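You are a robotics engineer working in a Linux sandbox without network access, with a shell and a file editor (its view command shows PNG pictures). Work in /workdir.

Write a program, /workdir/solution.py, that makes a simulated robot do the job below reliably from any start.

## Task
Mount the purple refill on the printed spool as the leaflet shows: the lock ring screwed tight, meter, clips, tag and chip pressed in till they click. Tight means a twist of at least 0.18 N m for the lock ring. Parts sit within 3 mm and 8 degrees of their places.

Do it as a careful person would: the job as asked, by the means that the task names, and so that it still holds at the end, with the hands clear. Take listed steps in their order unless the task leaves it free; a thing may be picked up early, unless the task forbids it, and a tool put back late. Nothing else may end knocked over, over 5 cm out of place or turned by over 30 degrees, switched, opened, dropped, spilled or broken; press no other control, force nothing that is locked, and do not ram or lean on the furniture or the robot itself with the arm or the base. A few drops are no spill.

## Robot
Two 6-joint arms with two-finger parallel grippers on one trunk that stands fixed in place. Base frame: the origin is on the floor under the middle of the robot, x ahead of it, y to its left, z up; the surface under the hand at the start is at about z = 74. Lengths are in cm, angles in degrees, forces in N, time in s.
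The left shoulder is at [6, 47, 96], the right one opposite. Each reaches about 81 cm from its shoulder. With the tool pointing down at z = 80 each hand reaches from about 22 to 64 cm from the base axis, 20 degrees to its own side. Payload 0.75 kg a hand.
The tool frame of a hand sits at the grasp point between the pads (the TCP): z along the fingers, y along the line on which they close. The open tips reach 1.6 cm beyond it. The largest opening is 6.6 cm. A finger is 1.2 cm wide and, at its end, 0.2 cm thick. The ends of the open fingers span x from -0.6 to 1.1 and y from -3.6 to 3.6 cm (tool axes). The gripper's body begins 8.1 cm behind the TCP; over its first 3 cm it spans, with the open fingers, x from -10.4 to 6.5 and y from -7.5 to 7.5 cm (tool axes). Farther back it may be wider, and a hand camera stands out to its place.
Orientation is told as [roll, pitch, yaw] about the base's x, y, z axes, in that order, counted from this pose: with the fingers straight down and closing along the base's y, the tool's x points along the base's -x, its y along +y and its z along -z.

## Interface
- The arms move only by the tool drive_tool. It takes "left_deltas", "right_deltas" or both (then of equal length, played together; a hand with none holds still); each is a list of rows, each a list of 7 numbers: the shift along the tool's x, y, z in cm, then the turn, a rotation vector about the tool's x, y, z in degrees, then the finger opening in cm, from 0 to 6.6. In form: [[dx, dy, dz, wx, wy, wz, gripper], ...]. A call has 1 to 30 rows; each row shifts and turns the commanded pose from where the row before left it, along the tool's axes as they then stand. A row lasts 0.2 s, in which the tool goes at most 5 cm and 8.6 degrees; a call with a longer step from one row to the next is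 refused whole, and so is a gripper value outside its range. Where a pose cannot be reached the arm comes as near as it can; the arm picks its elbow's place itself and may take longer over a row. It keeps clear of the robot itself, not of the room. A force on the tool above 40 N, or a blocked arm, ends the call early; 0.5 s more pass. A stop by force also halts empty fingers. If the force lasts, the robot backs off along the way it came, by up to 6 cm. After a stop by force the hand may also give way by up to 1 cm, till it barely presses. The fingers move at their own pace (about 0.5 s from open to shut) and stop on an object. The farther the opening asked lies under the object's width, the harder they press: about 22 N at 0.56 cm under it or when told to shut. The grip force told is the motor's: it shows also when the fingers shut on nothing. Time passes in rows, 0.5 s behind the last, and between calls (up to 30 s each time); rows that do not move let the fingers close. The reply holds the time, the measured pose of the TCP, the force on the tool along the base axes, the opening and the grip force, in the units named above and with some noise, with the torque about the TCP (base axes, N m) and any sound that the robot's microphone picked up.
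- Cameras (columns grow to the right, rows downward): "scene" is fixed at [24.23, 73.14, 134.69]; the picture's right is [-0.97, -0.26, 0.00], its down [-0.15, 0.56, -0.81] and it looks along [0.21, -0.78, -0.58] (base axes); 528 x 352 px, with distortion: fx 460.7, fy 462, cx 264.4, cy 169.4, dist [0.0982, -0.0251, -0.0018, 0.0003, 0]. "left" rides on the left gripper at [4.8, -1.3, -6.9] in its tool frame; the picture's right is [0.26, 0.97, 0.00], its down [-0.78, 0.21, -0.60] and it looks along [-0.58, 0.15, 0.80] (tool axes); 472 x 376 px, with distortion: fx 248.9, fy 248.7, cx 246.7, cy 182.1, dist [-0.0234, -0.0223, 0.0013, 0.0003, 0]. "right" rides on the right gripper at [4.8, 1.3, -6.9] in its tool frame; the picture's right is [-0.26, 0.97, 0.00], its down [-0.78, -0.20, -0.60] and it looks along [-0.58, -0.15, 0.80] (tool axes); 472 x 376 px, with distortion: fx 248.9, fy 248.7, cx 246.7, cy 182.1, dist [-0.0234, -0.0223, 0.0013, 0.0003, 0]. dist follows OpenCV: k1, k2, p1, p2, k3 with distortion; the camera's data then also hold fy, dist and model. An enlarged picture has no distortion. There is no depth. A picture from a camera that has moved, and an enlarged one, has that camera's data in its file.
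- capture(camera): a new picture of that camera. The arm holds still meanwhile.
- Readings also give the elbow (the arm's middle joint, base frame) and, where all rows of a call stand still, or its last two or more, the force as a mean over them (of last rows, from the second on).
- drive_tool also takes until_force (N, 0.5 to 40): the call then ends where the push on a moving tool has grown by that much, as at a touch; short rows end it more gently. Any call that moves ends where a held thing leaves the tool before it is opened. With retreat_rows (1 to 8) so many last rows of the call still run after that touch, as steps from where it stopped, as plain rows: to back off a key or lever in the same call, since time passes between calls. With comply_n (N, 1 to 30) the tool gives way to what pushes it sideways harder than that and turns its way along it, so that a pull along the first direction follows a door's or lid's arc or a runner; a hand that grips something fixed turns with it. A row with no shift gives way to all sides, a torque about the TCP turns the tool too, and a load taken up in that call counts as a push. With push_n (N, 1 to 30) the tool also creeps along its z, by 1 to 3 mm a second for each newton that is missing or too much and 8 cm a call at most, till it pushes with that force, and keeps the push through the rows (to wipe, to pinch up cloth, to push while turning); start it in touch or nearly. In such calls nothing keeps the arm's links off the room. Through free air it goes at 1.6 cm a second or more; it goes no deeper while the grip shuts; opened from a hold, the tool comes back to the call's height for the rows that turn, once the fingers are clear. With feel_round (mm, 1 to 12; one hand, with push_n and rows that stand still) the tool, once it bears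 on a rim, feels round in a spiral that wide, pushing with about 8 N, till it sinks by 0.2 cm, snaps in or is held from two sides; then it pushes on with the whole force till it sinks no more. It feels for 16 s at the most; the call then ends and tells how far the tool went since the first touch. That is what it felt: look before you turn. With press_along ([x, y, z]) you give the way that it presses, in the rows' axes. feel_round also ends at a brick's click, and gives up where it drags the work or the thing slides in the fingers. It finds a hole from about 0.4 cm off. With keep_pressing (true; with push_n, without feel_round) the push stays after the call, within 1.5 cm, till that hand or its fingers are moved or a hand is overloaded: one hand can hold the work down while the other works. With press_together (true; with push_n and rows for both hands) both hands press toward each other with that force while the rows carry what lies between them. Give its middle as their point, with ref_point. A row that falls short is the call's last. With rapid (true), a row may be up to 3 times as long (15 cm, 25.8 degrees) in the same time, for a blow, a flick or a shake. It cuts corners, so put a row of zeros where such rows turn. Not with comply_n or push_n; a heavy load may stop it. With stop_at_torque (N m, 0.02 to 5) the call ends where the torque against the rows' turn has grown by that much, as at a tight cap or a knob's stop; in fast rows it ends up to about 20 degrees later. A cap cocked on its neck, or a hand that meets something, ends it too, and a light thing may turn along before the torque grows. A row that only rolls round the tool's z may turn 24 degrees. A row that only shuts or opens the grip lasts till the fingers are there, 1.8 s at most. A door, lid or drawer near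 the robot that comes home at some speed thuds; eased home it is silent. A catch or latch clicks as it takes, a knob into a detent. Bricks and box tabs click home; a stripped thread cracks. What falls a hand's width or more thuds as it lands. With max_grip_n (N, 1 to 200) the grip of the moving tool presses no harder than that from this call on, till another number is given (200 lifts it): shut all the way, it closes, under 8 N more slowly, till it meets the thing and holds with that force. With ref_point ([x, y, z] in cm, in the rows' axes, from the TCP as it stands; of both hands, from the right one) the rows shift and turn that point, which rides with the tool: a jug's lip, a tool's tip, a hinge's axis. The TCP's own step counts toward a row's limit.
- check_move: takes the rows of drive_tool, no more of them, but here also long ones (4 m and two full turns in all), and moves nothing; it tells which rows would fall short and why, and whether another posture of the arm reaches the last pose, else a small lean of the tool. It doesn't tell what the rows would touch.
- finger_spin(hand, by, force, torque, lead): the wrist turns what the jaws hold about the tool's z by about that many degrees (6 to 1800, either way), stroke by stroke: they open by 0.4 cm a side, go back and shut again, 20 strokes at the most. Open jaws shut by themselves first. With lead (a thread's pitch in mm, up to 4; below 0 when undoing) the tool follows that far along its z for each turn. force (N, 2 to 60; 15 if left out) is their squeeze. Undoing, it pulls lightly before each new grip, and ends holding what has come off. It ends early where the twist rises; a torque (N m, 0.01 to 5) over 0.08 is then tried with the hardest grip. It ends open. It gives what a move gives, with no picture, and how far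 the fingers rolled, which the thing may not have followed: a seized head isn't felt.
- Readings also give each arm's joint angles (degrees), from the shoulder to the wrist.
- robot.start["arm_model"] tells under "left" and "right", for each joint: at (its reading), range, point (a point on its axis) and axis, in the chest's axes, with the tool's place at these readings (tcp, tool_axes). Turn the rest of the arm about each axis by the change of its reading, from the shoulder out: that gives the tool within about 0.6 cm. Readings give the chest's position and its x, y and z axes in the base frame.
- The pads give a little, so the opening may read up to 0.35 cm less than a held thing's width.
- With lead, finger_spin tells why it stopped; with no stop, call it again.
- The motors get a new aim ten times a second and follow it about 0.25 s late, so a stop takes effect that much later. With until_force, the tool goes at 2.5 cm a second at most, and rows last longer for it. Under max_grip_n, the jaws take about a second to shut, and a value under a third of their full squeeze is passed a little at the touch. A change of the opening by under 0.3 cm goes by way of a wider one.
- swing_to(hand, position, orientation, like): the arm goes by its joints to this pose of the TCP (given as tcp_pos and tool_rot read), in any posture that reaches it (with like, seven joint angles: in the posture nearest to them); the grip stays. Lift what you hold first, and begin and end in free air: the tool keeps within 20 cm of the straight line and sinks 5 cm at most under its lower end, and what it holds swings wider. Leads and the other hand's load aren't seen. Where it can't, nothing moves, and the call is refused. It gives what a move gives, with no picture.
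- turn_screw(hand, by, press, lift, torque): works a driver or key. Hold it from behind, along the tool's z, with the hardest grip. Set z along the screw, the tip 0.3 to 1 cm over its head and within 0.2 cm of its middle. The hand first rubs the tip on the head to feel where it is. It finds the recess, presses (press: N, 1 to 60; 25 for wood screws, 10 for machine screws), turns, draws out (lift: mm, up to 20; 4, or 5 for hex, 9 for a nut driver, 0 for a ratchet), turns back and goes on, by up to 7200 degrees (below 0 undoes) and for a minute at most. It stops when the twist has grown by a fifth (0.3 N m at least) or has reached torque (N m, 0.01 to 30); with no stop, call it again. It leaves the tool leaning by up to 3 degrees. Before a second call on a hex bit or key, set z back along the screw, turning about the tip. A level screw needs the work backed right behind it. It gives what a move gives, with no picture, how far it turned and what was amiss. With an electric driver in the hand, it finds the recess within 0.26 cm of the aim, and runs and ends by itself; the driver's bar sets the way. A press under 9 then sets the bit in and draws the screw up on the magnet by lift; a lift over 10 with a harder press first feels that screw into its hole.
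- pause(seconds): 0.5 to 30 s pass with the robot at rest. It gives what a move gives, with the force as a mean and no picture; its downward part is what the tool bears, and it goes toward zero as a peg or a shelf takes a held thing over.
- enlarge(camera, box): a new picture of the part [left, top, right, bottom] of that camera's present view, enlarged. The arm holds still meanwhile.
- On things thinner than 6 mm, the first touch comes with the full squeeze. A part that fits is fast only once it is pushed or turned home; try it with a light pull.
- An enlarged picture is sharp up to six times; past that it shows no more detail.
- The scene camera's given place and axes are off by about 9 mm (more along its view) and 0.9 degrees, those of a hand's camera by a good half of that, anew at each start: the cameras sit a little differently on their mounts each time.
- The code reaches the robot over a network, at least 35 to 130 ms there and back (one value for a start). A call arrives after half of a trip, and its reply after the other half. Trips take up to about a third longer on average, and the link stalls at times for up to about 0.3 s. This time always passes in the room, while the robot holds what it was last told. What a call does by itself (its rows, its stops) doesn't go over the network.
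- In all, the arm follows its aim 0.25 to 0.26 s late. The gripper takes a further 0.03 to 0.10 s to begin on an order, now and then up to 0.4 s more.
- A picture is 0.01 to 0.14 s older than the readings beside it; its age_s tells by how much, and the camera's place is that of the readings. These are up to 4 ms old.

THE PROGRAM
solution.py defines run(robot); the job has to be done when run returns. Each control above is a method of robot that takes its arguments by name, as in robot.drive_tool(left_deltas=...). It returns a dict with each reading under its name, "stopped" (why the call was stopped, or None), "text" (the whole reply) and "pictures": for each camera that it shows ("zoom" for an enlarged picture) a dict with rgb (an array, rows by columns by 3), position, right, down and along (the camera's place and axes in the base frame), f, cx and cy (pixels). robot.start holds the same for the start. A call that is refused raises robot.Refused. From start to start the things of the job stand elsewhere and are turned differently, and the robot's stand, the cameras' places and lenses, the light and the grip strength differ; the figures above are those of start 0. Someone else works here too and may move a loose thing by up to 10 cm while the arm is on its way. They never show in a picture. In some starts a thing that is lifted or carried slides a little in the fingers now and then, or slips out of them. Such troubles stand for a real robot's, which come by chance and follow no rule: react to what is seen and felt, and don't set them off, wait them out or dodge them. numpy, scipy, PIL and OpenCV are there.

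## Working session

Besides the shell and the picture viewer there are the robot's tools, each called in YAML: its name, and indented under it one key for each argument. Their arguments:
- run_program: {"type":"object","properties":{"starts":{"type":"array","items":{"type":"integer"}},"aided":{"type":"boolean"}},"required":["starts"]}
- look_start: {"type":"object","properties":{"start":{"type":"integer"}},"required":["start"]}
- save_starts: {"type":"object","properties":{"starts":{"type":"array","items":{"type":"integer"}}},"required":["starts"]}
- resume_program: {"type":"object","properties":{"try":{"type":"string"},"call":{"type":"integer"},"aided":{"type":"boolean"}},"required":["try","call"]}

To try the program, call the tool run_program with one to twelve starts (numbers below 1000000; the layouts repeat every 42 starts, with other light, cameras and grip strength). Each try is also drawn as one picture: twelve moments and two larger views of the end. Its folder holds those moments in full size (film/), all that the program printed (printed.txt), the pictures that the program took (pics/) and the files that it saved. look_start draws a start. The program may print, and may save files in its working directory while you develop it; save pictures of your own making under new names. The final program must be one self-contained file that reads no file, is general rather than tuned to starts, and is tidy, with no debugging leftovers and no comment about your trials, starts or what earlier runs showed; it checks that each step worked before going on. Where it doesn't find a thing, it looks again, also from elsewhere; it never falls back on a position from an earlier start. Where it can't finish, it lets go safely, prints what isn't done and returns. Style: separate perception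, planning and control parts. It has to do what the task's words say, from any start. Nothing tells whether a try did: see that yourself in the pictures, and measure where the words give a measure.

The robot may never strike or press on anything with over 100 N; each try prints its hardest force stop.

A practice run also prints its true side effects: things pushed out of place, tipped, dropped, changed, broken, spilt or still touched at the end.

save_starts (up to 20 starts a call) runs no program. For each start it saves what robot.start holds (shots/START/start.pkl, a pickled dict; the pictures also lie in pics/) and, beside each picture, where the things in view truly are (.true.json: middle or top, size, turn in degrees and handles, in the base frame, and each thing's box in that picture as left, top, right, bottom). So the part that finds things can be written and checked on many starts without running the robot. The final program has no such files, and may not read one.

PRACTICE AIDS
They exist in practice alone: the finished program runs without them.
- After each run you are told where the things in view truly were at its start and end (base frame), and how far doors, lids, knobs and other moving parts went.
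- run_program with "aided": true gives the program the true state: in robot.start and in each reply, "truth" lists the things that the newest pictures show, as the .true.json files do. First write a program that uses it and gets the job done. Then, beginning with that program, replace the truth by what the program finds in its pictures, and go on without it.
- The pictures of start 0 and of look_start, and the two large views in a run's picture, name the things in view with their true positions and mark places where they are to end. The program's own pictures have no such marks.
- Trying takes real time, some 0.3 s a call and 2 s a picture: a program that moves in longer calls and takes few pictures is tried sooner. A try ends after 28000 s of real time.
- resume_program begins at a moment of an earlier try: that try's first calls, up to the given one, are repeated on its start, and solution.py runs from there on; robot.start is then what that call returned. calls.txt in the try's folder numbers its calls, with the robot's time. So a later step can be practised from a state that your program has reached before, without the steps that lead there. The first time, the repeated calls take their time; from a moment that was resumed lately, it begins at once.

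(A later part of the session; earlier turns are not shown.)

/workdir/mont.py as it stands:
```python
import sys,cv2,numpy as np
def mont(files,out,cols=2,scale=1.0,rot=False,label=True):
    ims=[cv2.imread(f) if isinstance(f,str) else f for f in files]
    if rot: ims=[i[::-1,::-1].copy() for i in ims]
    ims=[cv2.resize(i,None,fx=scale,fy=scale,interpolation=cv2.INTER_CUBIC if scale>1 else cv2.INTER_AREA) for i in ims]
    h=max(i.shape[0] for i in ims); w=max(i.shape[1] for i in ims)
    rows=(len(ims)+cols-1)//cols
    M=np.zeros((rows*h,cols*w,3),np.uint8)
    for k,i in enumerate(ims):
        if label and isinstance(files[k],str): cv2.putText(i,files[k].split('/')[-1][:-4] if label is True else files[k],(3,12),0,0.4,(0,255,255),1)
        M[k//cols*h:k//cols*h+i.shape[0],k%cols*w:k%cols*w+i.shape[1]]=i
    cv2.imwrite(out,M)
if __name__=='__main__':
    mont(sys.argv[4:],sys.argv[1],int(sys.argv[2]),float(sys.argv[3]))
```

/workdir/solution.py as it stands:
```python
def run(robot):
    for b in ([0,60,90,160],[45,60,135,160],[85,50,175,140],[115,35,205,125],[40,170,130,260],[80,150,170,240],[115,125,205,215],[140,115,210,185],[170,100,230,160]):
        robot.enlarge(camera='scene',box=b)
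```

```bash
cd /workdir; python3 mont.py /tmp/a.png 3 1.3 runs/003_start3/pics/00[1-9]_zoom.png
python3 - <<'E'
import pickle,numpy as np
for i in range(20):
    s=pickle.load(open(f'shots/{i}/start.pkl','rb'))
    import json
    T={}
    for c in ('scene','left','right'):
        for t in json.load(open(f'shots/{i}/pics/000_{c}.true.json'))['things']:
            if 'yaw' in t: T[(t['name'],tuple(t['centre']))]=t
    print(i,s['left_tcp_pos'],s['right_tcp_pos'],s['arm_model']['left']['point'][1],s['pictures']['scene']['position'],s['pictures']['scene']['f'],s['pictures']['left']['f'])
    print('   ',' '.join(f"{k[0].split()[-1]}{list(k[1][:2])}@{t['yaw']:.0f}" for k,t in T.items()), [t['foot_top_z'] for t in T.values()][0])
print(s['pictures']['left'].keys(), s['pictures']['left']['dist'])
print([t for t in T.values() if 'leaf' in t['name']])
E
```

```text
0 [32.7, 13.4, 103.43] [27.14, -9.84, 106.01] [6.0, 47.0, 0.0] [ 24.23  73.14 134.69] 460.7 248.9
    hub[52.0, 6.0]@-90 coil[52.8, 22.8]@47 flange[50.2, -13.6]@-157 pod[63.0, -0.3]@153 ring[38.2, 6.9]@-112 meter[36.6, 26.2]@-157 clip[32.0, -0.4]@127 clip[34.5, -18.6]@-35 tag[33.1, 14.5]@-82 chip[62.6, -6.4]@-146 pulley[47.0, 38.0]@90 [74.0, 81.1]
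1 [34.01, 9.56, 103.69] [26.44, -11.54, 106.56] [6.0, 47.0, 0.0] [ 12.84 -74.35 173.37] 477.9 248.9
    hub[48.0, 3.9]@169 coil[51.9, 27.1]@5 flange[45.9, -14.3]@-175 pod[33.5, 39.6]@63 ring[31.7, -3.0]@-109 meter[30.0, 20.0]@44 clip[36.5, 5.0]@29 clip[26.9, 7.9]@156 tag[33.1, -11.7]@16 chip[39.8, 16.5]@37 pulley[42.0, 38.0]@90 leaflet[73.6, 3.3]@-82 [74.0, 81.1]
2 [34.03, 9.16, 100.27] [34.38, -23.71, 105.02] [6.0, 47.0, 0.0] [ 28.81 -66.02 141.18] 477.9 248.9
    hub[39.0, 1.2]@-90 coil[47.7, 21.0]@34 flange[47.2, -16.8]@4 pod[32.9, -17.7]@-81 ring[24.0, -6.0]@-111 meter[27.1, 12.8]@82 clip[27.3, 19.8]@164 clip[32.5, 21.8]@42 tag[24.5, -20.2]@-111 chip[55.1, -4.9]@128 pulley[37.0, 33.0]@90 t-shirt[55.0, -44.8]@-89 leaflet[71.5, 0.4]@-78 t-shirt[55.8, -44.3]@-91 [74.0, 81.1]
3 [37.21, 18.85, 101.17] [27.5, -8.67, 105.61] [6.0, 47.0, 0.0] [ 30.58  67.35 151.43] 460.4 248.9
    hub[57.6, 7.6]@172 coil[59.0, 30.2]@7 flange[55.8, -10.6]@180 pod[32.3, 19.3]@-102 ring[35.2, -2.7]@-85 meter[38.8, 18.5]@-4 clip[41.0, -7.7]@141 clip[45.8, 2.2]@174 tag[44.5, 18.0]@-105 chip[37.7, 4.3]@108 pulley[47.0, 43.0]@90 [74.0, 81.1]
4 [39.22, 31.97, 105.09] [33.74, -10.32, 102.11] [6.0, 47.0, 0.0] [ 20.92  96.56 180.11] 477.9 248.9
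    hub[52.5, 16.9]@-90 coil[51.1, 33.9]@-160 flange[57.6, -0.8]@-107 pod[38.3, 33.5]@-91 ring[33.2, 6.5]@-92 meter[63.5, 33.2]@172 clip[40.7, 3.3]@-19 clip[45.7, -8.3]@-63 tag[42.2, 14.6]@-136 chip[42.2, 22.8]@136 pulley[47.0, 48.0]@90 t-shirt[65.0, -29.8]@-89 [74.0, 81.1]
5 [38.14, 16.67, 96.37] [37.73, -17.63, 99.97] [6.0, 47.0, 0.0] [ 17.69 -92.43 160.1 ] 477.9 248.9
    hub[50.8, 7.5]@57 coil[52.6, 26.2]@-100 flange[47.7, -14.3]@33 pod[28.0, -14.2]@107 ring[32.9, -2.3]@-91 meter[34.7, 29.3]@-51 clip[25.9, -9.1]@3 clip[31.1, 19.2]@51 tag[32.3, -8.5]@32 chip[30.1, 15.4]@-81 pulley[42.0, 38.0]@90 t-shirt[60.0, -39.8]@-89 t-shirt[60.8, -39.3]@-91 leaflet[76.4, 4.2]@-80 [74.0, 81.1]
6 [31.77, 15.36, 106.57] [34.49, -7.09, 100.17] [6.0, 47.0, 0.0] [ 18.46 -61.3  134.91] 473.8 248.9
    hub[51.4, 11.8]@-84 coil[48.7, 30.4]@139 flange[49.5, -8.9]@-134 pod[31.0, 19.7]@84 ring[30.4, 12.6]@-99 meter[29.8, 33.8]@-127 clip[39.8, 5.7]@156 clip[25.8, 19.7]@156 tag[32.6, 2.2]@-30 chip[32.2, -11.8]@-14 pulley[42.0, 43.0]@90 t-shirt[60.0, -34.8]@-89 [74.0, 81.1]
7 [34.67, 5.95, 95.84] [42.45, -30.45, 98.56] [6.0, 47.0, 0.0] [ 19.07 -71.34 185.11] 477.9 248.9
    hub[55.3, 0.1]@-81 coil[56.9, 19.0]@120 flange[58.9, -19.2]@-127 pod[44.3, 17.9]@-2 ring[39.7, -1.7]@-96 meter[37.3, 17.0]@130 clip[42.9, -23.3]@-80 clip[40.8, 10.1]@47 tag[46.4, -19.4]@81 chip[39.0, -14.7]@52 t-shirt[70.0, -44.8]@-89 pulley[52.0, 33.0]@90 t-shirt[70.8, -44.3]@-91 [74.0, 81.1]
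8 [34.23, 8.26, 102.22] [36.31, -27.93, 101.8] [6.0, 47.0, 0.0] [ 28.06  64.61 147.14] 454.0 248.9
    hub[48.7, -3.1]@90 coil[57.2, 17.1]@-82 flange[57.9, -19.8]@97 pod[42.4, 24.6]@-114 ring[34.4, -12.0]@-91 meter[40.9, 14.4]@-47 clip[33.9, -5.9]@-61 clip[34.9, 16.7]@61 tag[33.8, -1.1]@18 chip[45.1, -15.9]@48 pulley[47.0, 33.0]@90 t-shirt[65.0, -44.8]@-89 t-shirt[65.8, -44.3]@-91 [74.0, 81.1]
9 [39.18, 41.71, 98.87] [34.83, -5.3, 101.7] [6.0, 47.0, 0.0] [-17.01 -28.23 142.96] 477.9 248.9
    hub[49.2, 19.6]@-81 coil[45.9, 39.4]@45 flange[47.0, -0.6]@158 pod[32.2, -1.6]@-71 ring[31.3, 17.9]@-79 meter[29.5, 43.2]@-10 clip[32.7, 8.5]@74 clip[34.1, 32.6]@90 tag[38.0, 21.2]@-2 chip[25.1, 13.5]@-66 pulley[42.0, 53.0]@90 leaflet[74.0, 31.3]@-97 [74.0, 81.1]
10 [32.28, 14.31, 99.72] [33.27, -11.42, 100.02] [6.0, 47.0, 0.0] [ 26.44 -61.37 132.61] 455.6 248.9
    hub[47.5, 12.7]@135 coil[49.6, 30.9]@83 flange[51.6, -6.2]@94 pod[32.2, 15.9]@23 ring[26.9, 2.3]@-94 meter[28.2, 37.0]@-142 clip[31.2, -3.8]@89 clip[34.7, -8.0]@135 tag[38.4, -13.7]@54 chip[33.4, 2.0]@120 pulley[42.0, 43.0]@90 t-shirt[60.0, -34.8]@-89 t-shirt[60.8, -34.3]@-91 leaflet[72.7, 10.6]@-83 [74.0, 81.1]
11 [35.07, 22.69, 104.66] [33.84, -9.7, 99.69] [6.0, 47.0, 0.0] [ 28.96  66.63 161.1 ] 456.5 248.9
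    hub[51.4, 16.4]@-68 coil[47.1, 35.8]@155 flange[45.4, -2.5]@5 pod[33.7, 29.3]@-56 ring[32.3, 8.4]@-111 meter[33.5, 18.3]@-12 clip[25.7, 12.4]@147 clip[27.0, -0.4]@-107 tag[32.2, 1.5]@39 chip[34.6, -3.7]@-60 pulley[42.0, 48.0]@90 t-shirt[60.0, -29.8]@-89 t-shirt[60.8, -29.3]@-91 [74.0, 81.1]
12 [33.19, 12.12, 100.73] [37.18, -18.81, 99.26] [6.0, 47.0, 0.0] [  6.24 -40.28 156.12] 416.8 248.9
    hub[51.7, 5.7]@-4 coil[48.8, 21.9]@-96 flange[35.7, -25.1]@85 pod[30.0, 4.2]@-7 ring[38.5, 1.1]@-119 meter[37.6, 19.9]@-42 clip[53.6, -22.6]@106 clip[28.2, 28.7]@-4 tag[38.0, 8.9]@-63 chip[33.7, -14.2]@50 pulley[42.0, 33.0]@90 t-shirt[60.0, -44.8]@-89 t-shirt[60.8, -44.3]@-91 [74.0, 81.1]
13 [33.8, 34.97, 108.87] [28.8, -0.96, 103.83] [6.0, 47.0, 0.0] [  5.13  75.78 150.49] 460.3 248.9
    hub[52.1, 22.8]@-90 coil[53.7, 39.3]@-26 flange[46.8, 4.1]@-75 pod[30.3, 39.7]@52 ring[31.0, 9.0]@-71 meter[32.7, 47.9]@-128 clip[26.0, 33.2]@82 clip[29.8, 18.6]@170 tag[30.3, 1.8]@-23 chip[42.3, 18.6]@50 pulley[42.0, 53.0]@90 [74.0, 81.1]
14 [27.56, 8.43, 108.41] [32.49, -13.73, 102.89] [6.0, 47.0, 0.0] [ 16.67  67.64 145.5 ] 477.9 248.9
    hub[48.3, 0.2]@-85 coil[50.9, 17.3]@81 flange[44.9, -16.8]@-89 pod[27.3, 5.6]@-19 ring[28.8, -2.7]@-94 meter[34.1, 18.3]@-39 clip[41.2, 21.6]@96 clip[37.8, 7.2]@-26 tag[31.3, -15.9]@46 chip[31.4, -9.6]@142 pulley[42.0, 33.0]@90 [74.0, 81.1]
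15 [39.12, 26.23, 99.66] [28.17, -5.68, 103.3] [6.0, 47.0, 0.0] [  6.69 -18.62 159.34] 427.1 248.9
    hub[48.4, 17.5]@-97 coil[41.7, 33.5]@-97 flange[45.4, -1.3]@-19 pod[29.3, 24.3]@-101 ring[31.3, 12.8]@-70 meter[30.9, 48.8]@-135 clip[34.9, 21.2]@-37 clip[30.6, -3.8]@92 tag[27.9, 0.7]@-135 chip[32.9, 1.6]@-132 pulley[42.0, 48.0]@90 leaflet[75.5, 25.5]@-97 [74.0, 81.1]
16 [31.39, 16.28, 105.18] [32.88, -12.88, 105.32] [6.0, 47.0, 0.0] [ 16.98  76.06 143.26] 477.9 248.9
    hub[47.5, 11.2]@-88 coil[52.6, 30.5]@-114 flange[48.7, -6.3]@81 pod[38.8, 28.0]@-55 ring[29.5, 2.4]@-77 meter[30.0, 25.9]@92 clip[26.9, -5.5]@-8 clip[32.5, 33.5]@126 tag[31.4, -9.2]@166 chip[36.8, -6.8]@-29 pulley[42.0, 43.0]@90 [74.0, 81.1]
17 [30.43, 17.97, 107.22] [27.95, -7.21, 107.56] [6.0, 47.0, 0.0] [ 14.56  79.44 146.25] 477.9 248.9
    hub[51.6, 17.1]@178 coil[49.8, 34.5]@-76 flange[54.4, 0.1]@-12 pod[34.1, 26.6]@101 ring[36.2, -2.6]@-89 meter[36.5, 18.5]@111 clip[29.2, 0.2]@106 clip[25.7, 7.9]@22 tag[41.8, 20.6]@88 chip[26.1, 19.2]@-5 [74.0, 81.1]
18 [27.37, 9.28, 107.83] [30.24, -18.29, 108.15] [6.0, 47.0, 0.0] [ 17.03  54.44 151.3 ] 407.3 248.9
    hub[53.6, 2.1]@-96 coil[50.3, 20.2]@42 flange[54.3, -18.1]@-67 pod[31.6, 11.1]@70 ring[36.6, -1.1]@-87 meter[31.9, 23.1]@28 clip[38.3, 9.8]@-52 clip[32.9, -24.2]@97 tag[40.0, -15.1]@-155 chip[41.4, -22.8]@-137 pulley[47.0, 33.0]@90 [74.0, 81.1]
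19 [38.89, 29.03, 99.83] [27.69, -8.15, 107.08] [6.0, 47.0, 0.0] [ 24.14 -55.35 141.99] 477.9 248.9
    hub[44.7, 10.4]@87 coil[49.2, 27.4]@21 flange[48.0, -7.5]@-65 pod[29.7, -11.7]@41 ring[30.4, 1.1]@-117 meter[31.1, 30.9]@-160 clip[57.0, 8.6]@-54 clip[32.7, 43.6]@-62 tag[26.1, 20.2]@-48 chip[32.0, -5.3]@-171 pulley[42.0, 43.0]@90 leaflet[72.2, 14.7]@-84 [74.0, 81.1]
dict_keys(['position', 'right', 'down', 'along', 'f', 'cx', 'cy', 'fy', 'dist', 'model', 'age_s', 'rgb']) [-0.0234 -0.0223  0.0013  0.0003  0.    ]
[{'name': 'leaflet', 'centre': [72.2, 14.7, 87.3], 'size': [42.0, 19.3, 26.5], 'yaw': -84.0, 'tilt': 0, 'foot_top_z': [74.0, 100.5], 'box': [299, 198, 564, 386]}]
```

View /tmp/a.png

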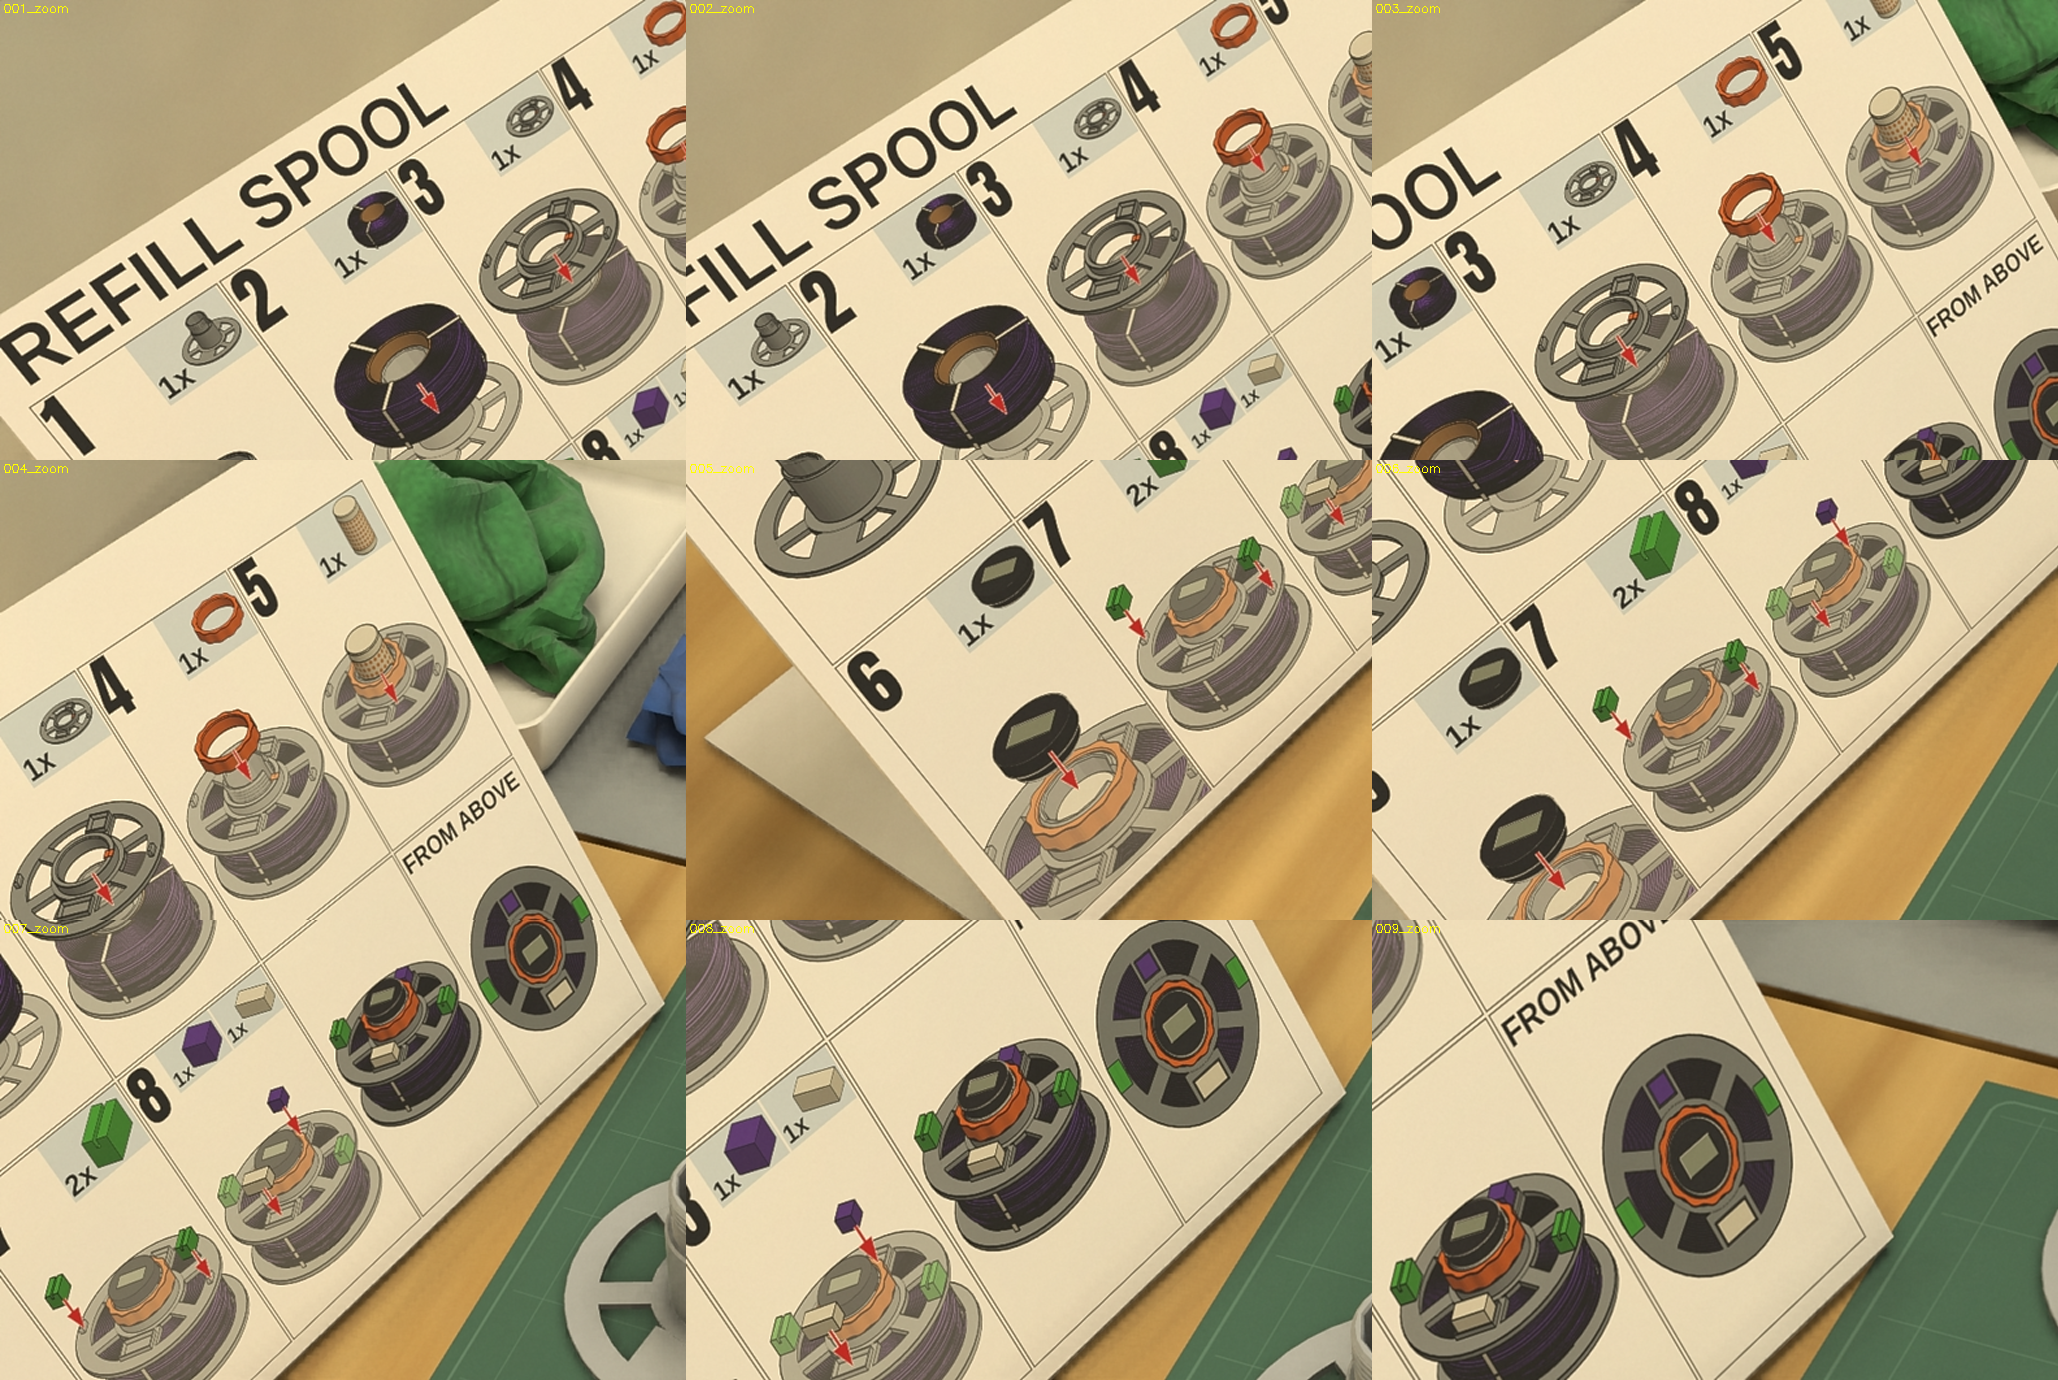

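```bash
mkdir -p /workdir/dev && cd /workdir/dev && mv ../mont.py . && cat > explib.py <<'E'
import pickle, time
import numpy as np, cv2
from scipy.spatial.transform import Rotation as Rot
np.set_printoptions(precision=2, suppress=True, linewidth=160)
R0=np.diag([-1.,1,-1])
def rpy(r,p,y): return Rot.from_euler('xyz',[r,p,y],degrees=True).as_matrix()@R0
def pose(R,p):
    T=np.eye(4);T[:3,:3]=R;T[:3,3]=p;return T
class Rec:
    def __init__(s,robot):
        s.r=robot; s.log=[('start',{},robot.start)]; s.last=dict(robot.start)
        s.cmd={h:s.read(h) for h in('left','right')}; s.grip={'left':6.6,'right':6.6}
    def read(s,h): return pose(rpy(*s.last[h+'_tool_rot']),s.last[h+'_tcp_pos'])
    def call(s,name,**k):
        r=getattr(s.r,name)(**k); s.log.append((name,k,r)); s.last.update(r); return r
    def save(s): pickle.dump(s.log,open('log.pkl','wb'))
    def rows(s,h,T,step=3.,turn=6.,grip=None,A=None):
        A=s.cmd[h] if A is None else A
        if grip is not None: s.grip[h]=grip
        w=Rot.from_matrix(A[:3,:3].T@T[:3,:3]).as_rotvec(); d=T[:3,3]-A[:3,3]
        n=max(1,int(np.ceil(max(np.linalg.norm(d)/step,np.degrees(np.linalg.norm(w))/turn))))
        out=[]
        for i in range(n):
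            R=A[:3,:3]@Rot.from_rotvec(w*i/n).as_matrix()
            out.append([*map(float,R.T@d/n),*map(float,np.degrees(w)/n),s.grip[h]])
        return out
    def go(s,h,T,step=3.,turn=6.,grip=None,**k):
        rows=s.rows(h,T,step,turn,grip)
        for i in range(0,len(rows),30):
            r=s.call('drive_tool',**{h+'_deltas':rows[i:i+30]},**k)
            if r['stopped']: print('STOP',r['stopped']);break
        s.cmd[h]=T.copy(); return r
    def err(s,h,T):
        M=s.read(h); return T[:3,3]-M[:3,3], np.degrees(Rot.from_matrix(T[:3,:3]@M[:3,:3].T).as_rotvec())
    def settle(s,h,T,n=3,gain=1.,show=False):
        for i in range(n):
            d,w=s.err(h,T)
            if show: print('   err',d,w)
            C=s.cmd[h].copy(); C[:3,3]+=gain*d; C[:3,:3]=Rot.from_rotvec(np.radians(w)*gain).as_matrix()@C[:3,:3]
            s.go(h,C)
        if show: print('   err',*s.err(h,T))
    def truth(s,name):
        for _,_,r in s.log[::-1]:
            t=[t for t in r.get('truth',[]) if t['name']==name]
            if t: return t
E
cat > e1.py <<'E'
def run(robot):
    s=Rec(robot)
    try:
        h='left'
        T=pose(rpy(0,0,0),[33,16,90])
        r=s.go(h,T); print(r['text']); print(list(r['pictures']))
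        print('err',*s.err(h,T))
        for i in range(2):
            r=s.call('pause',seconds=1); print('pause',*s.err(h,T))
        print(r['text'])
        r=s.go(h,T); print('zero row',*s.err(h,T))
        for ax in range(3):
            for sg in (1,-1,1):
                for i in range(8 if sg<0 else 4):
                    C=s.cmd[h].copy(); C[ax,3]+=0.2*sg; r=s.go(h,C)
                    print(ax,C[:3,3],s.read(h)[:3,3],r[h+'_tool_rot'],r[h+'_joint angles'],r[h+'_ft_force'],r['time_s'])
        s.settle(h,T,6,show=True)
        print(s.call('capture',camera='left')['text'])
        print(s.call('check_move',left_deltas=[[-35,-10,10,0,0,0,6.6]])['text'])
    finally: s.save()
E
cat > mk.sh <<'E'
#!/bin/bash
cd /workdir/dev; cat "$@" > ../solution.py
E
chmod +x mk.sh; ./mk.sh explib.py e1.py
```

```text
(no output)
```

run_program:
  starts: [2]
  aided: true

```text
start 2: the program ran to its end; ended at 52 s after 60 calls; force stops 0; side effects: none; picture: runs/004_start2/film.png
truly, at the start (base frame, cm): spool hub middle [39.0, 1.2, 77.5], turned -90.0 degrees; refill coil middle [47.7, 21.0, 76.1], turned 34.0 degrees; spool flange middle [47.2, -16.8, 74.6], turned 4.0 degrees; desiccant pod middle [32.9, -17.7, 76.8], turned -81.0 degrees; lock ring middle [24.0, -6.0, 74.6], turned -111.0 degrees; humidity meter middle [27.1, 12.8, 74.8], turned 82.0 degrees; filament clip middle [27.3, 19.8, 74.6], turned 164.0 degrees; filament clip middle [32.5, 21.8, 74.6], turned 42.0 degrees; material tag middle [24.5, -20.2, 74.6], turned -111.0 degrees; colour chip middle [55.1, -4.9, 74.6], turned 128.0 degrees; blue pulley middle [37.0, 33.0, 74.8], turned 90.0 degrees; folded blue t-shirt middle [55.0, -44.8, 77.1], turned -89.0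 degrees; leaflet middle [71.5, 0.4, 87.3], turned -78.0 degrees; folded blue t-shirt middle [55.8, -44.3, 75.0], turned -91.0 degrees; brown mailer right inner wall middle [32.3, 42.9, 74.1], turned to -0.0 degrees (shut 90.0, open 0.0)
truly, at the end (base frame, cm): spool hub middle [39.0, 1.2, 77.5], turned -90.0 degrees; refill coil middle [47.7, 21.0, 76.1], turned 34.0 degrees; spool flange middle [47.2, -16.8, 74.6], turned 4.0 degrees; desiccant pod middle [32.9, -17.7, 76.8], turned -81.0 degrees; lock ring middle [24.0, -6.0, 74.6], turned -111.0 degrees; humidity meter middle [27.1, 12.8, 74.8], turned 82.0 degrees; filament clip middle [27.3, 19.8, 74.6], turned 164.0 degrees; filament clip middle [32.5, 21.8, 74.6], turned 42.0 degrees; material tag middle [24.5, -20.2, 74.6], turned -111.0 degrees; colour chip middle [55.1, -4.9, 74.6], turned 128.0 degrees; blue pulley middle [37.0, 33.0, 74.8], turned 90.0 degrees; brown mailer right inner wall middle [32.3, 42.9, 74.1], turned to -0.0 degrees (shut 90.0, open 0.0); brown mailer right wall top middle [32.3, 46.2, 74.1], turned to -0.0 degrees (shut 90.0, open 0.0); brown mailer right outer wall middle [32.3, 49.6, 74.1], turned to -0.0 degrees (shut 90.0, open 0.0); brown mailer right back ear middle [40.3, 50.8, 74.1], turned to 0.0 degrees (shut 90.0, open 0.0); brown mailer right front ear middle [24.2, 50.8, 74.1], turned to -0.0 degrees (shut 90.0, open 0.0)
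truly, parts that move: brown mailer right inner wall turns from 90 (shut) to 0 (open) degrees: -0 at the start, -0 to -0 on the way, -0 at the end; brown mailer right wall top turns from 90 (shut) to 0 (open) degrees: -0 at the start, -0 to -0 on the way, -0 at the end; brown mailer right outer wall turns from 90 (shut) to 0 (open) degrees: -0 at the start, -0 to -0 on the way, -0 at the end; brown mailer right back ear turns from 90 (shut) to 0 (open) degrees: 0 at the start, 0 to 0 on the way, 0 at the end; brown mailer right front ear turns from 90 (shut) to 0 (open) degrees: -0 at the start, -0 to -0 on the way, -0 at the end
33.01 15.74 89.83] [0.0, 0.3, -0.3] [49.1, 16.9, 0.0, 99.1, 0.2, 64.2, 48.6] [2.4, -2.4, -0.7] 32.9
2 [33.  16.  90.2] [32.93 15.82 89.77] [0.2, 0.4, -0.3] [49.1, 16.9, 0.0, 99.3, 0.2, 64.2, 48.6] [2.0, -1.8, -1.2] 33.8
2 [33.  16.  90.4] [32.92 15.89 89.8 ] [0.3, 0.5, -0.3] [49.0, 16.8, 0.0, 99.3, 0.2, 64.4, 48.6] [1.4, -3.2, -1.3] 34.6
2 [33.  16.  90.6] [32.86 15.97 89.82] [0.5, 0.7, -0.3] [49.0, 16.8, 0.0, 99.3, 0.3, 64.7, 48.6] [1.2, -1.4, -2.0] 35.5
2 [33.  16.  90.8] [32.81 16.03 89.98] [0.5, 0.7, -0.3] [49.0, 16.6, 0.0, 99.3, 0.3, 65.0, 48.6] [0.2, -0.2, -3.2] 36.3
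2 [33.  16.  90.6] [32.82 16.02 90.01] [0.5, 0.7, -0.3] [49.0, 16.6, 0.0, 99.3, 0.3, 65.0, 48.6] [0.9, -0.9, -1.8] 37.1
2 [33.  16.  90.4] [32.86 16.   90.03] [0.4, 0.6, -0.3] [49.0, 16.6, 0.0, 99.2, 0.3, 64.9, 48.6] [0.8, -1.7, -0.5] 38.0
2 [33.  16.  90.2] [32.95 15.92 90.04] [0.1, 0.3, -0.3] [49.0, 16.5, 0.0, 99.3, 0.3, 64.5, 48.6] [2.6, -1.3, 0.4] 38.8
2 [33. 16. 90.] [33.02 15.84 90.  ] [-0.1, 0.2, -0.3] [49.0, 16.5, 0.0, 99.3, 0.3, 64.2, 48.6] [2.0, -1.8, 0.2] 39.7
2 [33.  16.  89.8] [33.07 15.77 90.  ] [-0.4, -0.1, -0.3] [49.0, 16.5, 0.0, 99.3, 0.3, 63.9, 48.6] [1.0, -0.8, 1.4] 40.5
2 [33.  16.  89.6] [33.08 15.74 89.91] [-0.5, -0.2, -0.3] [49.0, 16.5, 0.0, 99.5, 0.3, 63.5, 48.6] [1.0, -1.7, 0.7] 41.4
2 [33.  16.  89.4] [33.06 15.79 89.78] [-0.5, -0.2, -0.2] [49.0, 16.5, 0.0, 99.8, 0.3, 63.1, 48.6] [1.2, -1.0, 1.3] 42.2
2 [33.  16.  89.2] [33.09 15.76 89.76] [-0.6, -0.3, -0.2] [49.0, 16.5, 0.0, 99.9, 0.3, 62.9, 48.6] [-0.7, 0.3, 1.2] 43.0
2 [33.  16.  89.4] [33.08 15.76 89.74] [-0.6, -0.3, -0.2] [49.0, 16.6, 0.0, 99.9, 0.3, 62.9, 48.6] [-0.5, 1.1, 0.5] 43.9
2 [33.  16.  89.6] [33.06 15.78 89.73] [-0.6, -0.2, -0.2] [49.0, 16.6, 0.0, 99.9, 0.3, 63.0, 48.6] [0.7, -0.7, 0.0] 44.8
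2 [33.  16.  89.8] [32.98 15.89 89.74] [-0.3, 0.0, -0.2] [49.0, 16.6, 0.0, 99.9, 0.3, 63.4, 48.6] [-0.9, 1.0, 0.3] 45.6
2 [33. 16. 90.] [32.9  15.97 89.72] [-0.1, 0.2, -0.2] [49.0, 16.6, 0.0, 99.9, 0.3, 63.7, 48.6] [-0.8, 0.6, -1.0] 46.5
   err [0.1  0.03 0.28] [ 0.1 -0.2  0.2]
   err [ 0.07 -0.16  0.24] [-0.5 -0.2 -0.3]
   err [-0.02  0.02  0.04] [-0.3 -0.2  0.2]
   err [-0.05  0.13  0.01] [ 0.1 -0.   0.2]
   err [-0.07  0.15 -0.04] [ 0.2  0.1 -0.1]
   err [ 0.01  0.06 -0.05] [ 0.2  0.  -0.1]
   err [ 0.02  0.04 -0.05] [ 0.1  0.  -0.1]
taken
left hand would fall short: row 1 (row 1: joint 2 at its end (1 is at the shoulder); short by 15.9 cm and 0.0 degrees; no clear posture reaches the last pose from here)
```

```bash
cd /workdir; d=$(ls -d runs/* | tail -1); ls $d $d/pics; cat $d/printed.txt
```

```text
runs/004_start2:
calls.txt
film
film.png
log.pkl
pics
printed.txt
solution.py

runs/004_start2/pics:
000_left.json
000_left.png
000_right.json
000_right.png
000_scene.json
000_scene.png
069_left.json
069_left.png
time_s: 1.6
left_tcp_pos: [32.98, 15.9, 89.63]
left_tool_rot: [0.4, 0.5, -0.3]
left_ft_force: [2.3, -4.3, -1.1]
left_torque: [0.07, 0.0, -0.01]
left_opening: 6.6
left_gripper_force: 0.0
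left_joint angles: [49.0, 17.1, 0.0, 99.2, 0.2, 64.4, 48.6]
left_elbow: [15.5, 35.99, 122.9]
right_tcp_pos: [34.36, -23.71, 105.02]
right_tool_rot: [-0.4, 0.7, 0.1]
right_ft_force: [2.0, 1.0, 0.6]
right_torque: [-0.06, 0.03, 0.06]
right_opening: 6.6
right_gripper_force: 0.0
right_joint angles: [39.4, 2.0, 0.0, 89.5, 0.1, 89.3, 39.2]
right_elbow: [11.41, -42.61, 125.8]
left joints allow a turn about the tool's z of: [220.0, -120.0]
chest position: [-0.0, 0.0, 96.03]
chest axes: [[1.0, 0.0, 0.0], [0.0, 1.0, 0.0], [0.0, 0.0, 1.0]]
[]
err [0.02 0.1  0.37] [-0.4 -0.5  0.3]
pause [0.05 0.07 0.38] [-0.4 -0.5  0.3]
pause [0.06 0.05 0.37] [-0.4 -0.5  0.3]
time_s: 4.9
left_tcp_pos: [32.94, 15.95, 89.63]
left_tool_rot: [0.4, 0.5, -0.3]
left_ft_force: [3.0, -4.1, -0.1]
left_mean force: [2.78, -3.39, -0.55]
left_torque: [0.11, 0.08, -0.05]
left_opening: 6.6
left_gripper_force: 0.0
left_joint angles: [49.0, 17.0, 0.0, 99.4, 0.2, 64.3, 48.6]
left_elbow: [15.49, 36.11, 122.9]
right_tcp_pos: [34.36, -23.72, 105.01]
right_tool_rot: [-0.4, 0.7, 0.1]
right_ft_force: [0.4, 0.4, 0.6]
right_mean force: [0.32, 0.5, 0.49]
right_torque: [-0.06, 0.0, -0.02]
right_opening: 6.6
right_gripper_force: 0.0
right_joint angles: [39.3, 2.0, 0.0, 89.5, 0.1, 89.3, 39.2]
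right_elbow: [11.41, -42.61, 125.8]
chest position: [-0.0, 0.0, 96.03]
chest axes: [[1.0, 0.0, 0.0], [0.0, 1.0, 0.0], [0.0, 0.0, 1.0]]
zero row [0.06 0.05 0.36] [-0.4 -0.5  0.3]
0 [33.2 16.  90. ] [33.03 16.04 89.64] [0.4, 0.5, -0.3] [48.8, 17.0, 0.0, 99.4, 0.2, 64.2, 48.4] [0.6, -0.9, -1.3] 6.6
0 [33.4 16.  90. ] [33.11 16.08 89.66] [0.3, 0.5, -0.3] [48.7, 17.0, 0.0, 99.4, 0.2, 64.2, 48.3] [-0.8, 0.3, -1.0] 7.4
0 [33.6 16.  90. ] [33.4  16.11 89.81] [0.1, 0.3, -0.2] [48.3, 17.0, 0.0, 99.1, 0.2, 64.2, 48.0] [-1.5, 1.8, -1.8] 8.2
0 [33.8 16.  90. ] [33.61 16.02 90.01] [-0.1, 0.1, -0.2] [48.2, 17.0, 0.0, 98.7, 0.2, 64.4, 47.9] [-2.6, 1.9, -1.5] 9.1
0 [33.6 16.  90. ] [33.62 16.02 90.02] [-0.1, 0.1, -0.2] [48.2, 17.0, 0.0, 98.6, 0.2, 64.4, 47.9] [-0.4, 1.2, 0.3] 9.9
0 [33.4 16.  90. ] [33.61 16.02 90.02] [-0.1, 0.1, -0.2] [48.2, 17.0, 0.0, 98.6, 0.2, 64.4, 47.9] [1.2, -1.2, -0.3] 10.8
0 [33.2 16.  90. ] [33.47 15.99 89.96] [0.0, 0.2, -0.2] [48.4, 16.9, 0.0, 98.8, 0.2, 64.4, 48.0] [1.8, -2.3, 0.0] 11.6
0 [33. 16. 90.] [33.28 16.01 89.81] [0.1, 0.3, -0.3] [48.6, 16.9, 0.0, 99.1, 0.2, 64.3, 48.2] [2.8, -2.8, -1.0] 12.5
0 [32.8 16.  90. ] [33.06 16.03 89.67] [0.2, 0.4, -0.3] [48.8, 16.9, 0.0, 99.5, 0.2, 64.1, 48.4] [3.3, -3.9, 0.2] 13.3
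0 [32.6 16.  90. ] [32.81 15.95 89.57] [0.4, 0.5, -0.3] [49.1, 16.9, 0.0, 99.7, 0.2, 64.1, 48.7] [4.1, -4.3, -1.0] 14.2
0 [32.4 16.  90. ] [32.56 16.   89.56] [0.4, 0.5, -0.3] [49.3, 16.6, 0.0, 100.2, 0.2, 63.9, 48.9] [2.9, -2.7, -0.6] 15.0
0 [32.2 16.  90. ] [32.4  16.04 89.6 ] [0.4, 0.5, -0.3] [49.4, 16.4, 0.0, 100.5, 0.2, 63.8, 49.0] [2.8, -3.5, -0.2] 15.9
0 [32.4 16.  90. ] [32.39 16.05 89.61] [0.4, 0.5, -0.3] [49.4, 16.3, 0.0, 100.5, 0.2, 63.8, 49.0] [0.9, -2.0, -1.3] 16.7
0 [32.6 16.  90. ] [32.4  16.04 89.62] [0.3, 0.5, -0.3] [49.4, 16.3, 0.0, 100.5, 0.2, 63.8, 49.0] [-0.1, 0.0, -1.0] 17.6
0 [32.8 16.  90. ] [32.54 16.11 89.63] [0.3, 0.5, -0.3] [49.2, 16.3, 0.0, 100.4, 0.2, 63.8, 48.8] [-1.7, 1.4, 0.2] 18.4
0 [33. 16. 90.] [32.79 16.   89.87] [0.0, 0.2, -0.3] [49.1, 16.3, 0.0, 100.0, 0.2, 63.8, 48.6] [-2.0, 2.3, -0.9] 19.2
1 [33.  16.2 90. ] [32.96 16.1  89.87] [0.0, 0.2, -0.3] [48.8, 16.3, 0.0, 100.0, 0.2, 63.8, 48.4] [0.0, -0.8, 0.1] 20.1
1 [33.  16.4 90. ] [33.01 16.15 89.87] [0.0, 0.2, -0.3] [48.7, 16.3, 0.0, 100.0, 0.2, 63.8, 48.3] [0.7, -2.3, -0.6] 20.9
1 [33.  16.6 90. ] [33.01 16.36 89.75] [0.1, 0.4, -0.3] [48.5, 16.3, 0.0, 100.3, 0.2, 63.8, 48.1] [2.0, -3.7, 0.6] 21.8
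1 [33.  16.8 90. ] [32.97 16.58 89.57] [0.3, 0.5, -0.2] [48.4, 16.3, 0.0, 100.7, 0.2, 63.7, 48.0] [3.0, -4.8, -0.5] 22.6
1 [33.  16.6 90. ] [33.01 16.63 89.62] [0.3, 0.5, -0.2] [48.3, 16.2, 0.0, 100.7, 0.2, 63.7, 47.9] [1.5, -0.8, -0.3] 23.5
1 [33.  16.4 90. ] [32.98 16.58 89.62] [0.3, 0.5, -0.2] [48.3, 16.2, 0.0, 100.7, 0.2, 63.7, 48.0] [-0.3, 0.1, -1.9] 24.4
1 [33.  16.2 90. ] [32.96 16.49 89.71] [0.2, 0.4, -0.2] [48.4, 16.2, 0.0, 100.6, 0.2, 63.7, 48.0] [-2.2, 1.4, -1.2] 25.2
1 [33. 16. 90.] [33.01 16.25 89.86] [-0.1, 0.2, -0.3] [48.6, 16.2, 0.0, 100.2, 0.2, 63.7, 48.2] [-1.3, 2.4, -1.1] 26.1
1 [33.  15.8 90. ] [33.05 16.05 90.07] [-0.3, 0.0, -0.2] [48.7, 16.2, 0.0, 99.8, 0.2, 63.9, 48.3] [-2.0, 2.4, -1.2] 26.9
1 [33.  15.6 90. ] [33.03 15.78 90.15] [-0.4, -0.1, -0.3] [49.0, 16.3, 0.0, 99.3, 0.2, 64.1, 48.6] [-2.3, 3.8, -0.6] 27.8
1 [33.  15.4 90. ] [33.01 15.58 90.13] [-0.4, -0.1, -0.3] [49.2, 16.6, 0.0, 99.0, 0.2, 64.2, 48.8] [-3.3, 3.6, -0.5] 28.6
1 [33.  15.2 90. ] [33.06 15.37 90.13] [-0.3, -0.1, -0.2] [49.3, 16.9, 0.0, 98.5, 0.2, 64.3, 48.9] [-1.4, 3.0, -0.5] 29.5
1 [33.  15.4 90. ] [33.06 15.36 90.13] [-0.3, -0.1, -0.2] [49.3, 16.9, 0.0, 98.4, 0.2, 64.3, 48.9] [-0.1, 0.5, -0.3] 30.4
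1 [33.  15.6 90. ] [33.06 15.36 90.12] [-0.3, 0.0, -0.2] [49.3, 16.9, 0.0, 98.5, 0.2, 64.3, 48.9] [1.3, -1.1, 1.2] 31.2
1 [33.  15.8 90. ] [32.96 15.61 89.89] [0.0, 0.2, -0.3] [49.2, 16.9, 0.0, 98.9, 0.2, 64.3, 48.8] [2.1, -1.5, -0.7] 32.1
1 [33. 16. 90.] [33.01 15.74 89.83] [0.0, 0.3, -0.3] [49.1, 16.9, 0.0, 99.1, 0.2, 64.2, 48.6] [2.4, -2.4, -0.7] 32.9
2 [33.  16.  90.2] [32.93 15.82 89.77] [0.2, 0.4, -0.3] [49.1, 16.9, 0.0, 99.3, 0.2, 64.2, 48.6] [2.0, -1.8, -1.2] 33.8
2 [33.  16.  90.4] [32.92 15.89 89.8 ] [0.3, 0.5, -0.3] [49.0, 16.8, 0.0, 99.3, 0.2, 64.4, 48.6] [1.4, -3.2, -1.3] 34.6
2 [33.  16.  90.6] [32.86 15.97 89.82] [0.5, 0.7, -0.3] [49.0, 16.8, 0.0, 99.3, 0.3, 64.7, 48.6] [1.2, -1.4, -2.0] 35.5
2 [33.  16.  90.8] [32.81 16.03 89.98] [0.5, 0.7, -0.3] [49.0, 16.6, 0.0, 99.3, 0.3, 65.0, 48.6] [0.2, -0.2, -3.2] 36.3
2 [33.  16.  90.6] [32.82 16.02 90.01] [0.5, 0.7, -0.3] [49.0, 16.6, 0.0, 99.3, 0.3, 65.0, 48.6] [0.9, -0.9, -1.8] 37.1
2 [33.  16.  90.4] [32.86 16.   90.03] [0.4, 0.6, -0.3] [49.0, 16.6, 0.0, 99.2, 0.3, 64.9, 48.6] [0.8, -1.7, -0.5] 38.0
2 [33.  16.  90.2] [32.95 15.92 90.04] [0.1, 0.3, -0.3] [49.0, 16.5, 0.0, 99.3, 0.3, 64.5, 48.6] [2.6, -1.3, 0.4] 38.8
2 [33. 16. 90.] [33.02 15.84 90.  ] [-0.1, 0.2, -0.3] [49.0, 16.5, 0.0, 99.3, 0.3, 64.2, 48.6] [2.0, -1.8, 0.2] 39.7
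2 [33.  16.  89.8] [33.07 15.77 90.  ] [-0.4, -0.1, -0.3] [49.0, 16.5, 0.0, 99.3, 0.3, 63.9, 48.6] [1.0, -0.8, 1.4] 40.5
2 [33.  16.  89.6] [33.08 15.74 89.91] [-0.5, -0.2, -0.3] [49.0, 16.5, 0.0, 99.5, 0.3, 63.5, 48.6] [1.0, -1.7, 0.7] 41.4
2 [33.  16.  89.4] [33.06 15.79 89.78] [-0.5, -0.2, -0.2] [49.0, 16.5, 0.0, 99.8, 0.3, 63.1, 48.6] [1.2, -1.0, 1.3] 42.2
2 [33.  16.  89.2] [33.09 15.76 89.76] [-0.6, -0.3, -0.2] [49.0, 16.5, 0.0, 99.9, 0.3, 62.9, 48.6] [-0.7, 0.3, 1.2] 43.0
2 [33.  16.  89.4] [33.08 15.76 89.74] [-0.6, -0.3, -0.2] [49.0, 16.6, 0.0, 99.9, 0.3, 62.9, 48.6] [-0.5, 1.1, 0.5] 43.9
2 [33.  16.  89.6] [33.06 15.78 89.73] [-0.6, -0.2, -0.2] [49.0, 16.6, 0.0, 99.9, 0.3, 63.0, 48.6] [0.7, -0.7, 0.0] 44.8
2 [33.  16.  89.8] [32.98 15.89 89.74] [-0.3, 0.0, -0.2] [49.0, 16.6, 0.0, 99.9, 0.3, 63.4, 48.6] [-0.9, 1.0, 0.3] 45.6
2 [33. 16. 90.] [32.9  15.97 89.72] [-0.1, 0.2, -0.2] [49.0, 16.6, 0.0, 99.9, 0.3, 63.7, 48.6] [-0.8, 0.6, -1.0] 46.5
   err [0.1  0.03 0.28] [ 0.1 -0.2  0.2]
   err [ 0.07 -0.16  0.24] [-0.5 -0.2 -0.3]
   err [-0.02  0.02  0.04] [-0.3 -0.2  0.2]
   err [-0.05  0.13  0.01] [ 0.1 -0.   0.2]
   err [-0.07  0.15 -0.04] [ 0.2  0.1 -0.1]
   err [ 0.01  0.06 -0.05] [ 0.2  0.  -0.1]
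   err [ 0.02  0.04 -0.05] [ 0.1  0.  -0.1]
taken
left hand would fall short: row 1 (row 1: joint 2 at its end (1 is at the shoulder); short by 15.9 cm and 0.0 degrees; no clear posture reaches the last pose from here)
```

```bash
cd /workdir; cat runs/004_start2/calls.txt | tail -5; python3 dev/mont.py /tmp/a.png 2 1.6 runs/004_start2/pics/069_left.png runs/004_start2/pics/000_right.png
```

```text
56 50.0 s drive_tool
57 50.8 s drive_tool
58 51.6 s drive_tool
59 51.8 s capture
60 51.9 s check_move
```

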